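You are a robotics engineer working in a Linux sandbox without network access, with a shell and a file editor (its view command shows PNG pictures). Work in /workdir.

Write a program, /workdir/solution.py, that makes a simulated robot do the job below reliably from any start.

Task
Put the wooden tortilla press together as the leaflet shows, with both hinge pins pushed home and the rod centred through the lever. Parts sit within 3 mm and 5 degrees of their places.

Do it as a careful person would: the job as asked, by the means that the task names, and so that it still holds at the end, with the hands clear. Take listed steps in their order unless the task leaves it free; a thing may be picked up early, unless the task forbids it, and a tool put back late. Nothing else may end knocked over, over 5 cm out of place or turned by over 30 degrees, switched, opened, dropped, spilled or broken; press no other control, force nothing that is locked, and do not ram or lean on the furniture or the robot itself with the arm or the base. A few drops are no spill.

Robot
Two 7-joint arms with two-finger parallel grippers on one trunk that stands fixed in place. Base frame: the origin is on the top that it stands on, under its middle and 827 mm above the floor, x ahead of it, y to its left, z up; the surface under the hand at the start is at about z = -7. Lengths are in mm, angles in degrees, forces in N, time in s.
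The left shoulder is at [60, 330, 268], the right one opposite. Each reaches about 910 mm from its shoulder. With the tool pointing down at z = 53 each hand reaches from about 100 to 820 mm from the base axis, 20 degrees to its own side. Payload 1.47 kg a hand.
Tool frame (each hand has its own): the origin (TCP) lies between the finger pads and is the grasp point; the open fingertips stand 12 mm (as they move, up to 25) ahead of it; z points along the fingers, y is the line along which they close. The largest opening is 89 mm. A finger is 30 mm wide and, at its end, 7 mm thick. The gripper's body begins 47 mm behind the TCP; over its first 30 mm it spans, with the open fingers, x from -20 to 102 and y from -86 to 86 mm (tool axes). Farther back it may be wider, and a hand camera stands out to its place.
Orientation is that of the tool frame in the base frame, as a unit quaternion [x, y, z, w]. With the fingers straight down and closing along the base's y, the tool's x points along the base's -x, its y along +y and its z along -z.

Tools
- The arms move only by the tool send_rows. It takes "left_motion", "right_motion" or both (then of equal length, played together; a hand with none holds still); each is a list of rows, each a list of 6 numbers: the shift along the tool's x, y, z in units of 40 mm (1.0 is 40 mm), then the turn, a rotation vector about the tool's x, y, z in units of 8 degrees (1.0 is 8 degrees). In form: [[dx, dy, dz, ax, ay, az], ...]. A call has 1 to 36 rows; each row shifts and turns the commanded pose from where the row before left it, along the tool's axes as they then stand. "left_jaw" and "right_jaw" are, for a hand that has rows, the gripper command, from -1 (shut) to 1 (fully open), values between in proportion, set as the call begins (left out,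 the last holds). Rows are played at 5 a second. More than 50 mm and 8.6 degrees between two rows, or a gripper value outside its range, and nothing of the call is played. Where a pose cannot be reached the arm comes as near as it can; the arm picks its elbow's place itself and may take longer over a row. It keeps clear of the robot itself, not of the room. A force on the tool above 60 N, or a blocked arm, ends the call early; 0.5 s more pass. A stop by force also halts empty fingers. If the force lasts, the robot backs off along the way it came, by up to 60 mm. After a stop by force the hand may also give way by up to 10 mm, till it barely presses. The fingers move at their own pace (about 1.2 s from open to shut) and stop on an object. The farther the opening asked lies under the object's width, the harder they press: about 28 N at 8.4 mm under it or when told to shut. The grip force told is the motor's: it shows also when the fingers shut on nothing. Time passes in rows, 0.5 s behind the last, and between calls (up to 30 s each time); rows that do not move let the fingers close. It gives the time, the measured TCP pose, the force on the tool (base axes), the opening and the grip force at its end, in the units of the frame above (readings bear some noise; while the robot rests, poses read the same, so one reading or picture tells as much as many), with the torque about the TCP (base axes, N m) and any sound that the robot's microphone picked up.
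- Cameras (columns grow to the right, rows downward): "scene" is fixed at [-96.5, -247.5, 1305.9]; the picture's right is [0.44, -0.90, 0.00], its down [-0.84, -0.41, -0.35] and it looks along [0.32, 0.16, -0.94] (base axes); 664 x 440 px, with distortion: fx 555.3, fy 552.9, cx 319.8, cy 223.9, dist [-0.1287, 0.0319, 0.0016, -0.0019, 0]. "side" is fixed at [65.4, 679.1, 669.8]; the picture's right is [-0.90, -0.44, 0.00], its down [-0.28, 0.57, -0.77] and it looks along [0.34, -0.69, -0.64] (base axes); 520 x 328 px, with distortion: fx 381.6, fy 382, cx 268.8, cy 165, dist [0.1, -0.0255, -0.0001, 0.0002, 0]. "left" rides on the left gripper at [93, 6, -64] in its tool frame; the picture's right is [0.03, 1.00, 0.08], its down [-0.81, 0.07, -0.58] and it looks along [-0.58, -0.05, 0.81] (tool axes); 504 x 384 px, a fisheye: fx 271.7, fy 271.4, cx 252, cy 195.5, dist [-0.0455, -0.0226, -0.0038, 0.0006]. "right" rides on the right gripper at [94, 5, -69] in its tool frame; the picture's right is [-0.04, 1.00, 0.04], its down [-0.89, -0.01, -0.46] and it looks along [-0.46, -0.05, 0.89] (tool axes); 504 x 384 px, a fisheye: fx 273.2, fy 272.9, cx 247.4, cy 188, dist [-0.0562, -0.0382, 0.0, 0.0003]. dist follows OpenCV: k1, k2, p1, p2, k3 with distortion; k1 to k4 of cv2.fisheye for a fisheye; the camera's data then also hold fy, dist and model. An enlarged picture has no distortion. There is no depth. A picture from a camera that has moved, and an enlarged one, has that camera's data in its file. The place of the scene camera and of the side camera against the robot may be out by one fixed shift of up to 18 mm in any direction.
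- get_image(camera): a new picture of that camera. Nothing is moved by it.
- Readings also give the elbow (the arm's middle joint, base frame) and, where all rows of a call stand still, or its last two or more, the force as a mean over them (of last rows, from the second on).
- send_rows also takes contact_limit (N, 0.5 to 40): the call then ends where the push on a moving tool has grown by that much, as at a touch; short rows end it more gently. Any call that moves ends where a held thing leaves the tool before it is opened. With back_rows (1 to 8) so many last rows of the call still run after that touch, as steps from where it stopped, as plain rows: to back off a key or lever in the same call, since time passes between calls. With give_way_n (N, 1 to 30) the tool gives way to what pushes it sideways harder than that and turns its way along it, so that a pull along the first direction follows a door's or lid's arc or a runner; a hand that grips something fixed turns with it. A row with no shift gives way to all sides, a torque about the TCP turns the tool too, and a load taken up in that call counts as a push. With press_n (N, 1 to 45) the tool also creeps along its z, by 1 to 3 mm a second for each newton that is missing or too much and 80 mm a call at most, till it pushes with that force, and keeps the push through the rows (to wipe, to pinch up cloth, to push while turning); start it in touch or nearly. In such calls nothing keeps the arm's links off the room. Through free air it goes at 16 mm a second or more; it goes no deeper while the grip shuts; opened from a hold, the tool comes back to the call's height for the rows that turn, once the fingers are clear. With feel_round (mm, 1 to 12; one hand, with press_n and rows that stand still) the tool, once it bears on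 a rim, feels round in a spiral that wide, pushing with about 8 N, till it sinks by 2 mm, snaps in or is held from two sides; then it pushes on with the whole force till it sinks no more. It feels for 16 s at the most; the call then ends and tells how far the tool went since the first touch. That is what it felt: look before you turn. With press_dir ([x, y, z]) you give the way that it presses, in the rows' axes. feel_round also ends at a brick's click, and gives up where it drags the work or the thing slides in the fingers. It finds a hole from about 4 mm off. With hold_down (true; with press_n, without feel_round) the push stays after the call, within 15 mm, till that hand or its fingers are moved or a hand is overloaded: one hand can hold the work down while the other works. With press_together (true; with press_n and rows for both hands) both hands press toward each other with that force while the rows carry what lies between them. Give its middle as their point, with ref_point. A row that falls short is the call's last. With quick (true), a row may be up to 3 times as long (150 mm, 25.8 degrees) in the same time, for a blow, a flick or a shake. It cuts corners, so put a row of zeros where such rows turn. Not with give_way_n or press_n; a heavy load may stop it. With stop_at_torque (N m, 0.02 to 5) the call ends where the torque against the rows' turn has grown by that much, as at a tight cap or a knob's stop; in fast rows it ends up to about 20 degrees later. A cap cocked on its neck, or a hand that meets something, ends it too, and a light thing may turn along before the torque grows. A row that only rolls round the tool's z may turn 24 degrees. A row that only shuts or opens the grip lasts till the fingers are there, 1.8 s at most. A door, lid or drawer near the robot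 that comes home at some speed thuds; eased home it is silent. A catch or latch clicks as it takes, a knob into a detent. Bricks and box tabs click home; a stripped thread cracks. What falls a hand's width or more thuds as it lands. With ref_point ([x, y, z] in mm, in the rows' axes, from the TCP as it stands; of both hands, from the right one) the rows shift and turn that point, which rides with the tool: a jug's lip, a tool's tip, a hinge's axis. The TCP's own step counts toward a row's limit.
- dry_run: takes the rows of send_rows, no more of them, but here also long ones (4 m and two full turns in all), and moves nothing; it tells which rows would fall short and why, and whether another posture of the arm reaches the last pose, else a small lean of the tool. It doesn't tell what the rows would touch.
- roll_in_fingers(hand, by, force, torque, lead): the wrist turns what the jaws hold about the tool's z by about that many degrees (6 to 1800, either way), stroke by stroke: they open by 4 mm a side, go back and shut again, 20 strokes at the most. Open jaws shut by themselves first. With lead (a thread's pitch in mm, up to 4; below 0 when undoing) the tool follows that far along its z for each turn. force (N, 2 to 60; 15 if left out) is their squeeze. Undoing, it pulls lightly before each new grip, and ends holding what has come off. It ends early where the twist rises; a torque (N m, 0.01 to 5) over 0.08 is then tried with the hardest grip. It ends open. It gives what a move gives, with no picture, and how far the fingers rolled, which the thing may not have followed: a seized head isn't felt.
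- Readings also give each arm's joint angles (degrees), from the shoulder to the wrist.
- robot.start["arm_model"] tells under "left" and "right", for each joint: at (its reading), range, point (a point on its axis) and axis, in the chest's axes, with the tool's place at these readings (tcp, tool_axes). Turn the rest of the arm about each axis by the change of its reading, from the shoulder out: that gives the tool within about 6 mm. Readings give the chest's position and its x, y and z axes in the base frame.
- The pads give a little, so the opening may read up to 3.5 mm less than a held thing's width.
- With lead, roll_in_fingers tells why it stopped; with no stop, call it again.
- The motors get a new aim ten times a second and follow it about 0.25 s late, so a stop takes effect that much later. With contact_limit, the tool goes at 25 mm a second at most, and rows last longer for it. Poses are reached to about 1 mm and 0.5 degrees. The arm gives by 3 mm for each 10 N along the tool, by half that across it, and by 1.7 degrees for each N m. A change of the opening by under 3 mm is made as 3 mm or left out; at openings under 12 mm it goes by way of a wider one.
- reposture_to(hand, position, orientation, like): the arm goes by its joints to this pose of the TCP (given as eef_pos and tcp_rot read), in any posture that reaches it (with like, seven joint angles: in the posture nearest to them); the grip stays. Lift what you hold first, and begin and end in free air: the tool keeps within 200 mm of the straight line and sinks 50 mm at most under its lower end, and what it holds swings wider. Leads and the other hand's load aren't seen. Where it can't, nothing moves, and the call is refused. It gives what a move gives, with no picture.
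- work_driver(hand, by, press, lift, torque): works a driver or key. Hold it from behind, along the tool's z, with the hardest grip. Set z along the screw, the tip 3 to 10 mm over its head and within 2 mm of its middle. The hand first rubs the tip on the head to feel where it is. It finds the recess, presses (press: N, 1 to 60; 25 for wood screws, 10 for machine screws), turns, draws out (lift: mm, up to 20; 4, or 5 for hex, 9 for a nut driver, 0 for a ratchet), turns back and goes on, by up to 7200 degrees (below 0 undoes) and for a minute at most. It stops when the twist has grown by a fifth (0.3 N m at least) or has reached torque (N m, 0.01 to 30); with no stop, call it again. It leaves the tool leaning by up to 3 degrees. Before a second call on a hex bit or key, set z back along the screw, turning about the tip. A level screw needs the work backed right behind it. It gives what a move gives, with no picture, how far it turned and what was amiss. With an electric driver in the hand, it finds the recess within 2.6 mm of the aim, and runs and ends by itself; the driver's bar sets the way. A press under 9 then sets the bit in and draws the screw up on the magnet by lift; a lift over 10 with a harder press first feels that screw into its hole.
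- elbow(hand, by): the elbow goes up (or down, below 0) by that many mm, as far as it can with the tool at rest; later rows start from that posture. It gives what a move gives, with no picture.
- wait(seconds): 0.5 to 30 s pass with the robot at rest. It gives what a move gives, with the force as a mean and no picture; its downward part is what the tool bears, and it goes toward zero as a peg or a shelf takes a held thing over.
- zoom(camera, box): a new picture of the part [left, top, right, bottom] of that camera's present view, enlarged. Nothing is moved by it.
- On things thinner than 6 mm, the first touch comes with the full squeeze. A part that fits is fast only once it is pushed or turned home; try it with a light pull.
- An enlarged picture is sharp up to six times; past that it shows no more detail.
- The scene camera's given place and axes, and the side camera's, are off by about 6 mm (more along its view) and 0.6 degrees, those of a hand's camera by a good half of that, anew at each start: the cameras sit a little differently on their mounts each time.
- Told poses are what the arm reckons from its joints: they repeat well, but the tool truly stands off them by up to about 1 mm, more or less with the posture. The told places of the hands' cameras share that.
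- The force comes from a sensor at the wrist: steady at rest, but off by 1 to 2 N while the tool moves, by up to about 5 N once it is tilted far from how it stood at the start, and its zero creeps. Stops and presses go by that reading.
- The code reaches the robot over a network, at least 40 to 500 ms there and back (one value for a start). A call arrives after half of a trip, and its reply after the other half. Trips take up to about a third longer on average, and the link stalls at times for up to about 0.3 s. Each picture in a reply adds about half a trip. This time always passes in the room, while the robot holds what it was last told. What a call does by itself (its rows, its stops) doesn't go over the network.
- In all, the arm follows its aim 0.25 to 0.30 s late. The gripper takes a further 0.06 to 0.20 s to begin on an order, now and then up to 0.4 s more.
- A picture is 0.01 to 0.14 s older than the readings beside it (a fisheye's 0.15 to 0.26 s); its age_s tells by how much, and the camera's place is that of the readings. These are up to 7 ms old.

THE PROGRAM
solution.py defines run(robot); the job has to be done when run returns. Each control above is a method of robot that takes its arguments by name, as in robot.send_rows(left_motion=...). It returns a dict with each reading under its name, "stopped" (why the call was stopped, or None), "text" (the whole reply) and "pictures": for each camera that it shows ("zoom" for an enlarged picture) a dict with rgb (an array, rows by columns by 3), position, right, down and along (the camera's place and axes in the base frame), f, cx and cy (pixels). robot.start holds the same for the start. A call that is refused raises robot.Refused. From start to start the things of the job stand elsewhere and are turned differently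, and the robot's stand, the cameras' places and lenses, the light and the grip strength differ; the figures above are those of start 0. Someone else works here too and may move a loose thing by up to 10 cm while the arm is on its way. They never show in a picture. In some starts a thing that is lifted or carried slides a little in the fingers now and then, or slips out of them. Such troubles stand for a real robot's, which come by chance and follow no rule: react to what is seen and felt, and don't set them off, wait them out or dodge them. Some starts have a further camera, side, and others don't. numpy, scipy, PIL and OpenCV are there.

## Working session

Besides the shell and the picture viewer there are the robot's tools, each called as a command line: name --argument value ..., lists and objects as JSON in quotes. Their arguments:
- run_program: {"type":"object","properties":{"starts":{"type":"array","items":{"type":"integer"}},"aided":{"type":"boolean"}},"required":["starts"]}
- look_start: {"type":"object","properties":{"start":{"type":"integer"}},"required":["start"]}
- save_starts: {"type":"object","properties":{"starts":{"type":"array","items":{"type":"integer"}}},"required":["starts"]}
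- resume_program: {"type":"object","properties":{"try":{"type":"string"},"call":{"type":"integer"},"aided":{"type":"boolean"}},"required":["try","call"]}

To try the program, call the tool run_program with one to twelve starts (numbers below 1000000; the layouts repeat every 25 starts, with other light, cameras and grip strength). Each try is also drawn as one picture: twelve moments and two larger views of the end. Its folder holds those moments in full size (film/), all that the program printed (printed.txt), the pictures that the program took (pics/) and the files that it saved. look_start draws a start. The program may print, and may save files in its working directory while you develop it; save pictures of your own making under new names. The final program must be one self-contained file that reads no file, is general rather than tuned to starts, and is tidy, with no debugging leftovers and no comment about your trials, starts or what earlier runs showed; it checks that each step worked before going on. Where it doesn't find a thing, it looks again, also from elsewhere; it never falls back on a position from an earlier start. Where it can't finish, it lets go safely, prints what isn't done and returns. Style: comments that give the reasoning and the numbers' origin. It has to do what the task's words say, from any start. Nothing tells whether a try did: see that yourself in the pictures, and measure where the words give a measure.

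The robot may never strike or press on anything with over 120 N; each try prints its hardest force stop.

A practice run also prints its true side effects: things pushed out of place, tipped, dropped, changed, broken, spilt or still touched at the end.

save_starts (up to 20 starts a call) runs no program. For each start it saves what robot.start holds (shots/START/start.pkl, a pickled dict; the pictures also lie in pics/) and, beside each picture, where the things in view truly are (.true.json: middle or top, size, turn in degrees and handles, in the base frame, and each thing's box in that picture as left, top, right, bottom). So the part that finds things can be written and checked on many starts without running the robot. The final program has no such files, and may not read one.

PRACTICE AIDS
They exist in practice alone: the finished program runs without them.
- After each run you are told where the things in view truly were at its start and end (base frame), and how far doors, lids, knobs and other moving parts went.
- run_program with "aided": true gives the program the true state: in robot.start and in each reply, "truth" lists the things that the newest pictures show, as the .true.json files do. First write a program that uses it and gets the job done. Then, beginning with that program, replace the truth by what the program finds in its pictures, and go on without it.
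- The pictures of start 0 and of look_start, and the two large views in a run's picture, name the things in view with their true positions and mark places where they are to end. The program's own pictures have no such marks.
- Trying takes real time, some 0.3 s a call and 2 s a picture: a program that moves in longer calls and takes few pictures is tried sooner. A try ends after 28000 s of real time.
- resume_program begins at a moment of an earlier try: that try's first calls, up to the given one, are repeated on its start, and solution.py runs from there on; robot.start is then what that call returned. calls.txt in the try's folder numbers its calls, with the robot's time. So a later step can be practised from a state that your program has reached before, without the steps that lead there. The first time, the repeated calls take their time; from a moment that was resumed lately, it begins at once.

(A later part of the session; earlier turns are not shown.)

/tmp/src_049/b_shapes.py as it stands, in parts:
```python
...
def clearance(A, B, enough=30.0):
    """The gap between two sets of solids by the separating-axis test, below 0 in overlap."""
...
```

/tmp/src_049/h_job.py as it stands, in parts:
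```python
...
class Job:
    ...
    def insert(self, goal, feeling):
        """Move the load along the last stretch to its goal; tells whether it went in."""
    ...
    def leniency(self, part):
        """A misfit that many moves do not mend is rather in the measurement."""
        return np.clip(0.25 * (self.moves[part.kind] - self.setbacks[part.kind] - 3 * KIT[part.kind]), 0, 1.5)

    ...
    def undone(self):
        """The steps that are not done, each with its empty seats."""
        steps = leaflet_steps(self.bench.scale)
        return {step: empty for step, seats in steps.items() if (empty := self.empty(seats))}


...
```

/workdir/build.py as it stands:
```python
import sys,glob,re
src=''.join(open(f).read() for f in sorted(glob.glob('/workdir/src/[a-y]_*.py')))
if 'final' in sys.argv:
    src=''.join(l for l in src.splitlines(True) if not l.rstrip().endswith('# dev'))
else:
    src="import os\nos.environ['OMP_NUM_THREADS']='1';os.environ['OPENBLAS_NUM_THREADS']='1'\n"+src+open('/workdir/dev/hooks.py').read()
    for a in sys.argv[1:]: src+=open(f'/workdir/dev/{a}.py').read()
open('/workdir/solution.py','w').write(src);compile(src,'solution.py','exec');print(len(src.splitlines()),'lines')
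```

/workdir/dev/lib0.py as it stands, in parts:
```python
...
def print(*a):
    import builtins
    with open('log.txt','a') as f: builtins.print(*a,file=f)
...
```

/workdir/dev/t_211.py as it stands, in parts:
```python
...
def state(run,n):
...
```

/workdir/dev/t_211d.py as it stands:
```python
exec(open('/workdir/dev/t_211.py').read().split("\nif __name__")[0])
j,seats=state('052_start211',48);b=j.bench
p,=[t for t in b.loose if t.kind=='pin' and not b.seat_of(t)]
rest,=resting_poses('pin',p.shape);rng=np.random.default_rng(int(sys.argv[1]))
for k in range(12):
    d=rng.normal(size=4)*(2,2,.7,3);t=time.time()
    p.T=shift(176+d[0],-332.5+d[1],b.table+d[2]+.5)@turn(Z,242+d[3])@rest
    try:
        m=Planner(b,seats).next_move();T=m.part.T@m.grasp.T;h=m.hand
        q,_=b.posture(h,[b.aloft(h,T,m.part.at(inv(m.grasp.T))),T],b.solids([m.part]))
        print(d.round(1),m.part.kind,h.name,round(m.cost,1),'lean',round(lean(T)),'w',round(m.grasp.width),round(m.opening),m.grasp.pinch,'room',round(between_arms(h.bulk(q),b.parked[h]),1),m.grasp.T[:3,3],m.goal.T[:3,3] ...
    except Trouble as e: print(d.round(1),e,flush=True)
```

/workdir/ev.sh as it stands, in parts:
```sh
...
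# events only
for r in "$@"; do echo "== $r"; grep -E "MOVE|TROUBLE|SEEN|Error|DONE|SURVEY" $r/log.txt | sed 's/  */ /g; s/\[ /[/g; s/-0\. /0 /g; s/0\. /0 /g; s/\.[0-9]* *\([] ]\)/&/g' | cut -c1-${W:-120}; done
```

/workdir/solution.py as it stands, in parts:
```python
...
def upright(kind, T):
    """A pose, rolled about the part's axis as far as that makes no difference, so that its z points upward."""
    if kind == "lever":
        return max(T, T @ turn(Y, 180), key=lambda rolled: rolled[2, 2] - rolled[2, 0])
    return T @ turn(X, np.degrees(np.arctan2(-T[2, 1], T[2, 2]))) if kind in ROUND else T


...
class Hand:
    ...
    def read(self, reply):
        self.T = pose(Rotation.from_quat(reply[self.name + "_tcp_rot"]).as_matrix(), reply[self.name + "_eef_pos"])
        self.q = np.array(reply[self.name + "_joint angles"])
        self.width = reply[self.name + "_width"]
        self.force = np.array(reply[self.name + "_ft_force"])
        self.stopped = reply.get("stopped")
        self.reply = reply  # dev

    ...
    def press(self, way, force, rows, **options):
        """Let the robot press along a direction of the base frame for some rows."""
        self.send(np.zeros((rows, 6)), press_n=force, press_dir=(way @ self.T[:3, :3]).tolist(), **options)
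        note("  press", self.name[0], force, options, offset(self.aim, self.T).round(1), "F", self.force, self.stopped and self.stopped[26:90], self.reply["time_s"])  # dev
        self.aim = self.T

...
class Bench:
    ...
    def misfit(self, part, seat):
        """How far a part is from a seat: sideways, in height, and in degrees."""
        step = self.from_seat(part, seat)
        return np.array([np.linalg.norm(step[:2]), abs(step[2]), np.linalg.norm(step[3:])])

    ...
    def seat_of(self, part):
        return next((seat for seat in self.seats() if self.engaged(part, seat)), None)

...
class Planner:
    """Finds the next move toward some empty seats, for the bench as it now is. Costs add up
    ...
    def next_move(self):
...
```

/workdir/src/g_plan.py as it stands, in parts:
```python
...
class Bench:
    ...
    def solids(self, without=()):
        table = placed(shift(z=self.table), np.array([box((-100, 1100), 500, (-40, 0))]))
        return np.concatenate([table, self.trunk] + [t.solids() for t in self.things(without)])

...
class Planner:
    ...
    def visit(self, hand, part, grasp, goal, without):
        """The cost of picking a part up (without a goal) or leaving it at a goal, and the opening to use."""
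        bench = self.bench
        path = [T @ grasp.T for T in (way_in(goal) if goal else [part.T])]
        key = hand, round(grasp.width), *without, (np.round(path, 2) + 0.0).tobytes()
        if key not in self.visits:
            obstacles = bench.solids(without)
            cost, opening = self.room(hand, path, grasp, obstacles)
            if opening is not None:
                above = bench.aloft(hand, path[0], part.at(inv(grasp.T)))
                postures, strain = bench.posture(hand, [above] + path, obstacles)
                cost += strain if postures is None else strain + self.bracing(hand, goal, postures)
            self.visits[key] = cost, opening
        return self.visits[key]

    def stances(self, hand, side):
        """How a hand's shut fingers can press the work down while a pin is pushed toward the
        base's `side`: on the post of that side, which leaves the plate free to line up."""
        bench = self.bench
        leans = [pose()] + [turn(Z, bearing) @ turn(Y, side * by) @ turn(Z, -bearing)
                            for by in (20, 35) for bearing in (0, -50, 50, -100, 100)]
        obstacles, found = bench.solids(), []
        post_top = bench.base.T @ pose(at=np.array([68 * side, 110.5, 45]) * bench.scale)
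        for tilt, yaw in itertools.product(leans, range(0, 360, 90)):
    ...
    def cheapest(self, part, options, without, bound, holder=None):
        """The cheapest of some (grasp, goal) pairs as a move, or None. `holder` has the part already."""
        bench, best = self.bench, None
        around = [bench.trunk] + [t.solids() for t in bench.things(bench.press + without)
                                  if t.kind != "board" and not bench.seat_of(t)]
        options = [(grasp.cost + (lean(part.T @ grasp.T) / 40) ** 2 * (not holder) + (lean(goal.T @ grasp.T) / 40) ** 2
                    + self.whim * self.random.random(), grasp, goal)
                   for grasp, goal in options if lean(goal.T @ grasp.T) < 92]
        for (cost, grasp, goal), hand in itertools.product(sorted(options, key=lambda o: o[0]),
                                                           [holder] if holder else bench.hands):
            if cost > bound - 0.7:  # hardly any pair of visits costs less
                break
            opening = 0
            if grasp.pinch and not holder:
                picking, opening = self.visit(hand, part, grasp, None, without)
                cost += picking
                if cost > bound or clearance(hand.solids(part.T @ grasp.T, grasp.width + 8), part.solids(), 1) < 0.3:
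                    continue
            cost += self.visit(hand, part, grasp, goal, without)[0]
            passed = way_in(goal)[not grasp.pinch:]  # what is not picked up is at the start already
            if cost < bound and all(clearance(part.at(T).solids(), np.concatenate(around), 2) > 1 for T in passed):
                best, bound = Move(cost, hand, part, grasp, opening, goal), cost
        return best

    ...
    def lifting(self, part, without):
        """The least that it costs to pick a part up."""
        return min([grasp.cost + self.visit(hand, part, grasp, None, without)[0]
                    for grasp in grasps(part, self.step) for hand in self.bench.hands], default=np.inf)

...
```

```bash
cd /workdir && python - <<'E'
import sys;sys.path.insert(0,'/workdir');from sub import *
sub('src/g_plan.py',
('''        return self.visits[key]

''','''        return self.visits[key]

    def picking(self, hand, part, grasp, without):
        """The visit that picks a part up; the opened fingers also have to clear the rest of that part."""
        cost, opening = self.visit(hand, part, grasp, None, without)
        if cost < np.inf and clearance(hand.solids(part.T @ grasp.T, grasp.width + 8), part.solids(), 1) < 0.3:
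            return np.inf, None
        return cost, opening

'''),
('''                picking, opening = self.visit(hand, part, grasp, None, without)
                cost += picking
                if cost > bound or clearance(hand.solids(part.T @ grasp.T, grasp.width + 8), part.solids(), 1) < 0.3:
''','''                picking, opening = self.picking(hand, part, grasp, without)
                cost += picking
                if cost > bound:
'''),
("grasp.cost + self.visit(hand, part, grasp, None, without)[0]","grasp.cost + self.picking(hand, part, grasp, without)[0]"))
E
sed 's/range(12)/range(1)/' dev/t_211d.py > /tmp/t1.py
(timeout 400 python -m cProfile -s cumtime /tmp/t1.py 1 > v/a.txt 2>&1 &  timeout 400 python dev/t_211d.py 2 > v/b.txt 2>&1; wait); head -32 v/a.txt | cut -c1-150; cat v/b.txt
```

```text
[ 0.7  1.6  0.2 -3.9] pin left 17.7 lean 25 w 7 15 True room -3.3 [-2.27  3.37 25.61] [400.    20.    56.32] 178s
         164336465 function calls (164320066 primitive calls) in 178.280 seconds

   Ordered by: cumulative time

   ncalls  tottime  percall  cumtime  percall filename:lineno(function)
    415/1    0.006    0.000  178.387  178.387 {built-in method builtins.exec}
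        1    0.004    0.004  178.387  178.387 t1.py:1(<module>)
        1    0.000    0.000  177.722  177.722 g_plan.py:647(next_move)
        3    0.003    0.001  177.720   59.240 g_plan.py:634(best)
        3    0.092    0.031  169.708   56.569 g_plan.py:596(staged)
      103    0.098    0.001  155.101    1.506 g_plan.py:537(direct)
      127    0.909    0.007   95.908    0.755 g_plan.py:513(cheapest)
   113544    0.658    0.000   83.297    0.001 g_plan.py:445(visit)
    91300    0.180    0.000   70.060    0.001 g_plan.py:460(picking)
6956/6955    0.009    0.000   67.983    0.010 {built-in method builtins.next}
    11076    0.100    0.000   56.747    0.005 g_plan.py:288(postures)
     5803    0.020    0.000   55.708    0.010 g_plan.py:298(posture)
     5890    1.039    0.000   50.239    0.009 c_arm.py:59(solve)
    46677   14.546    0.000   49.523    0.001 g_plan.py:106(grasps)
    12071    9.273    0.001   47.191    0.004 c_arm.py:39(toward)
   162046    2.288    0.000   26.153    0.000 g_plan.py:498(seat_options)
   145370   12.450    0.000   18.605    0.000 c_arm.py:21(forward)
   826086    0.752    0.000   17.003    0.000 a_geom.py:82(lean)
  2505526    5.540    0.000   16.577    0.000 a_geom.py:46(unit)
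   826086    2.831    0.000   16.252    0.000 a_geom.py:72(angle)
   879306    5.192    0.000   13.449    0.000 b_shapes.py:40(placed)
       23    0.011    0.000   13.376    0.582 g_plan.py:574(set_down)
  1401660    8.711    0.000   13.049    0.000 a_geom.py:33(turn)
  2649623    7.080    0.000   12.283    0.000 _linalg.py:2623(norm)
  7269285   12.120    0.000   12.120    0.000 {method 'reduce' of 'numpy.ufunc' objects}
     4756    0.005    0.000   12.112    0.003 g_plan.py:493(bracing)
[ 0.4 -1.  -0.3 -7.3] pin left 12.3 lean 34 w 17 33 True room 8.7 [-26.25  -6.98  26.04] [430.84 113.96  39.85] 106s
[ 3.6  2.3 -0.2  2.3] pin left 17.4 lean 46 w 7 23 True room -1.3 [-6.39  0.   22.66] [400.    20.    56.32] 132s
[ 0.6 -1.1  0.7 -0.9] pin left 17.8 lean 47 w 7 23 True room 6.1 [-6.62  3.22 24.45] [400.    20.    56.32] 123s
```

```bash
cd /workdir && (timeout 280 python dev/t_plan.py 0 3 6 13 > v/a.txt 2>&1 & timeout 280 python dev/t_plan.py 2 20 21 24 > v/b.txt 2>&1; wait); cat v/a.txt v/b.txt | cut -c1-520; python build.py
```

```text
start 0: short r 0.7 0/0  0s; short l 1.3 15/15  0s; plate r 2.7 0/0  0s; pin l 4.6 11/17  10s; pin l 1.3 0/0 PUSH 1s; pin r 9.2 25/31  29s; pin r 1.3 0/0 PUSH 1s; tall  l 1.0 0/0  1s; tall  r 1.5 0/0  1s; lever l 1.5 0/0  0s; rod l 5.2 0/0  5s; rod l 0.6 0/0 PUSH 0s;
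start 3: short r 0.7 0/0  0s; short l 1.9 0/0  0s; plate r 3.0 0/0  0s; pin l 4.1 10/8  8s; pin r 9.9 10/10 STAGE[420.  60.  64.] 20s; pin r 4.0 9/15  6s; pin r 1.4 0/0 PUSH 1s; tall  l 1.4 15/15  1s; tall  r 5.1 30/60  0s; lever l 1.3 0/0  0s; rod l 5.3 0/15  6s; rod l 0.6 0/0 PUSH 0s;
start 6: short l 0.8 0/0  0s; short r 1.0 0/0  0s; plate r 1.8 0/0  0s; pin l 4.5 10/7  9s; pin r 8.7 10/10 STAGE[400. -60.  56.] 15s; pin r 3.6 10/8  5s; tall  l 1.1 15/15  1s; tall  l 2.4 15/15  0s; lever l 1.7 0/0  0s; rod l 5.4 2/15  4s; rod r 0.9 0/0 PUSH 0s;
start 13: short r 0.9 0/0  0s; short r 1.6 15/15  0s; plate r 1.5 0/0  0s; pin r 3.6 10/8  10s; pin r 0.6 0/0 PUSH 1s; pin l 4.2 11/17  6s; pin l 0.9 0/0 PUSH 1s; tall  r 1.2 0/0  2s; tall  l 1.9 0/0  0s; lever l 1.4 0/0  0s; rod l 5.4 0/15  6s; rod r 0.9 0/0 PUSH 0s;
2654 lines
```

run_program --starts '[211,236,261]'

```text
start 211: the program ran to its end; ended at 1637 s after 828 calls; force stops 0; side effects: none; picture: runs/053_start211/film.png
truly, at the start (base frame, mm): press base middle [331.0, 29.0, 13.0], turned -88.0 degrees; short hinge post middle [265.0, -251.0, 22.0], turned 47.0 degrees; tall lever post middle [416.0, -315.0, 42.0], turned -117.0 degrees; hinge pin middle [468.0, 175.0, 4.0], turned -136.0 degrees; short hinge post middle [505.0, -28.0, 12.0], turned 114.0 degrees; tall lever post middle [326.0, -262.0, 42.0], turned -127.0 degrees; hinge pin middle [176.0, -333.0, -3.0], turned 62.0 degrees; pressing plate middle [230.0, 263.0, 21.0], turned 11.0 degrees; press lever middle [355.0, -101.0, 10.0], turned 99.0 degrees; lever rod middle [230.0, -245.0, 12.0], turned -86.0 degrees; tortilla press board middle [329.0, 23.0, 2.0], turned -86.0 degrees; tortilla press leaflet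 middle [688.0, -17.0, 123.0], turned -74.0 degrees
truly, at the end (base frame, mm): press base middle [333.0, 30.0, 13.0], turned -87.0 degrees; short hinge post middle [437.0, -28.0, 33.0], turned -88.0 degrees; tall lever post middle [228.0, 46.0, 53.0], turned 93.0 degrees; hinge pin middle [437.0, -26.0, 40.0], turned -87.0 degrees; short hinge post middle [432.0, 98.0, 33.0], turned -87.0 degrees; tall lever post middle [230.0, 5.0, 53.0], turned -87.0 degrees; hinge pin middle [432.0, 95.0, 39.0], turned 92.0 degrees; pressing plate middle [350.0, 31.0, 49.0], turned -88.0 degrees; press lever middle [332.0, 31.0, 80.0], turned -87.0 degrees; lever rod middle [229.0, 27.0, 80.0], turned -87.0 degrees
truly, parts that move: mill setting screw turns from 0 (shut) to 180 (open) degrees: 74.8 at the start, 74.8 to 74.8 on the way, 74.8 at the end

start 236: the program ran to its end; ended at 1283 s after 724 calls; force stops 0; side effects: none; picture: runs/053_start236/film.png
truly, at the start (base frame, mm): press base middle [331.0, 29.0, 13.0], turned -88.0 degrees; short hinge post middle [265.0, -251.0, 22.0], turned 47.0 degrees; tall lever post middle [416.0, -315.0, 42.0], turned -117.0 degrees; hinge pin middle [468.0, 175.0, 4.0], turned -136.0 degrees; short hinge post middle [505.0, -28.0, 12.0], turned 114.0 degrees; tall lever post middle [326.0, -262.0, 42.0], turned -127.0 degrees; hinge pin middle [177.0, -331.0, -3.0], turned 62.0 degrees; pressing plate middle [230.0, 263.0, 21.0], turned 11.0 degrees; press lever middle [355.0, -101.0, 10.0], turned 99.0 degrees; lever rod middle [230.0, -245.0, 12.0], turned -86.0 degrees; tortilla press board middle [329.0, 23.0, 2.0], turned -86.0 degrees; tortilla press leaflet middle [688.0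, -17.0, 123.0], turned -74.0 degrees
truly, at the end (base frame, mm): press base middle [333.0, 29.0, 13.0], turned -88.0 degrees; short hinge post middle [437.0, -30.0, 33.0], turned -88.0 degrees; tall lever post middle [228.0, 45.0, 53.0], turned -88.0 degrees; hinge pin middle [432.0, 94.0, 39.0], turned 92.0 degrees; short hinge post middle [432.0, 96.0, 33.0], turned -88.0 degrees; tall lever post middle [230.0, 3.0, 53.0], turned -88.0 degrees; hinge pin middle [437.0, -27.0, 39.0], turned -88.0 degrees; pressing plate middle [351.0, 30.0, 49.0], turned -87.0 degrees; press lever middle [332.0, 29.0, 80.0], turned -87.0 degrees; lever rod middle [229.0, 24.0, 80.0], turned -87.0 degrees

start 261: the program ran to its end; ended at 4482 s after 3121 calls; force stops 0; side effects: none; picture: runs/053_start261/film.png
truly, at the start (base frame, mm): press base middle [331.0, 29.0, 13.0], turned -88.0 degrees; short hinge post middle [265.0, -251.0, 22.0], turned 47.0 degrees; tall lever post middle [416.0, -315.0, 42.0], turned -117.0 degrees; hinge pin middle [468.0, 175.0, 4.0], turned -136.0 degrees; short hinge post middle [505.0, -28.0, 12.0], turned 114.0 degrees; tall lever post middle [326.0, -262.0, 42.0], turned -127.0 degrees; hinge pin middle [178.0, -330.0, -3.0], turned 63.0 degrees; pressing plate middle [230.0, 263.0, 21.0], turned 11.0 degrees; press lever middle [355.0, -101.0, 10.0], turned 99.0 degrees; lever rod middle [230.0, -245.0, 12.0], turned -86.0 degrees; tortilla press leaflet middle [688.0, -17.0, 123.0], turned -74.0 degrees; tortilla press board middle [329.0, 23.0, 2.0], turned -86.0 degrees
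truly, at the end (base frame, mm): press base middle [332.0, 34.0, 13.0], turned -89.0 degrees; short hinge post middle [434.0, -28.0, 33.0], turned -89.0 degrees; tall lever post middle [228.0, 54.0, 53.0], turned -89.0 degrees; hinge pin middle [433.0, 95.0, 39.0], turned 91.0 degrees; short hinge post middle [433.0, 98.0, 33.0], turned -89.0 degrees; tall lever post middle [228.0, 10.0, 54.0], turned -89.0 degrees; hinge pin middle [435.0, -26.0, 39.0], turned -89.0 degrees; pressing plate middle [350.0, 34.0, 49.0], turned -89.0 degrees; press lever middle [324.0, 39.0, 80.0], turned -87.0 degrees; lever rod middle [230.0, -22.0, 77.0], turned -85.0 degrees
Gave up: no hand can bring a tall post to its place
Not done: tall posts in the close-set mortises; lever between the tall posts; rod centred through the lever
```

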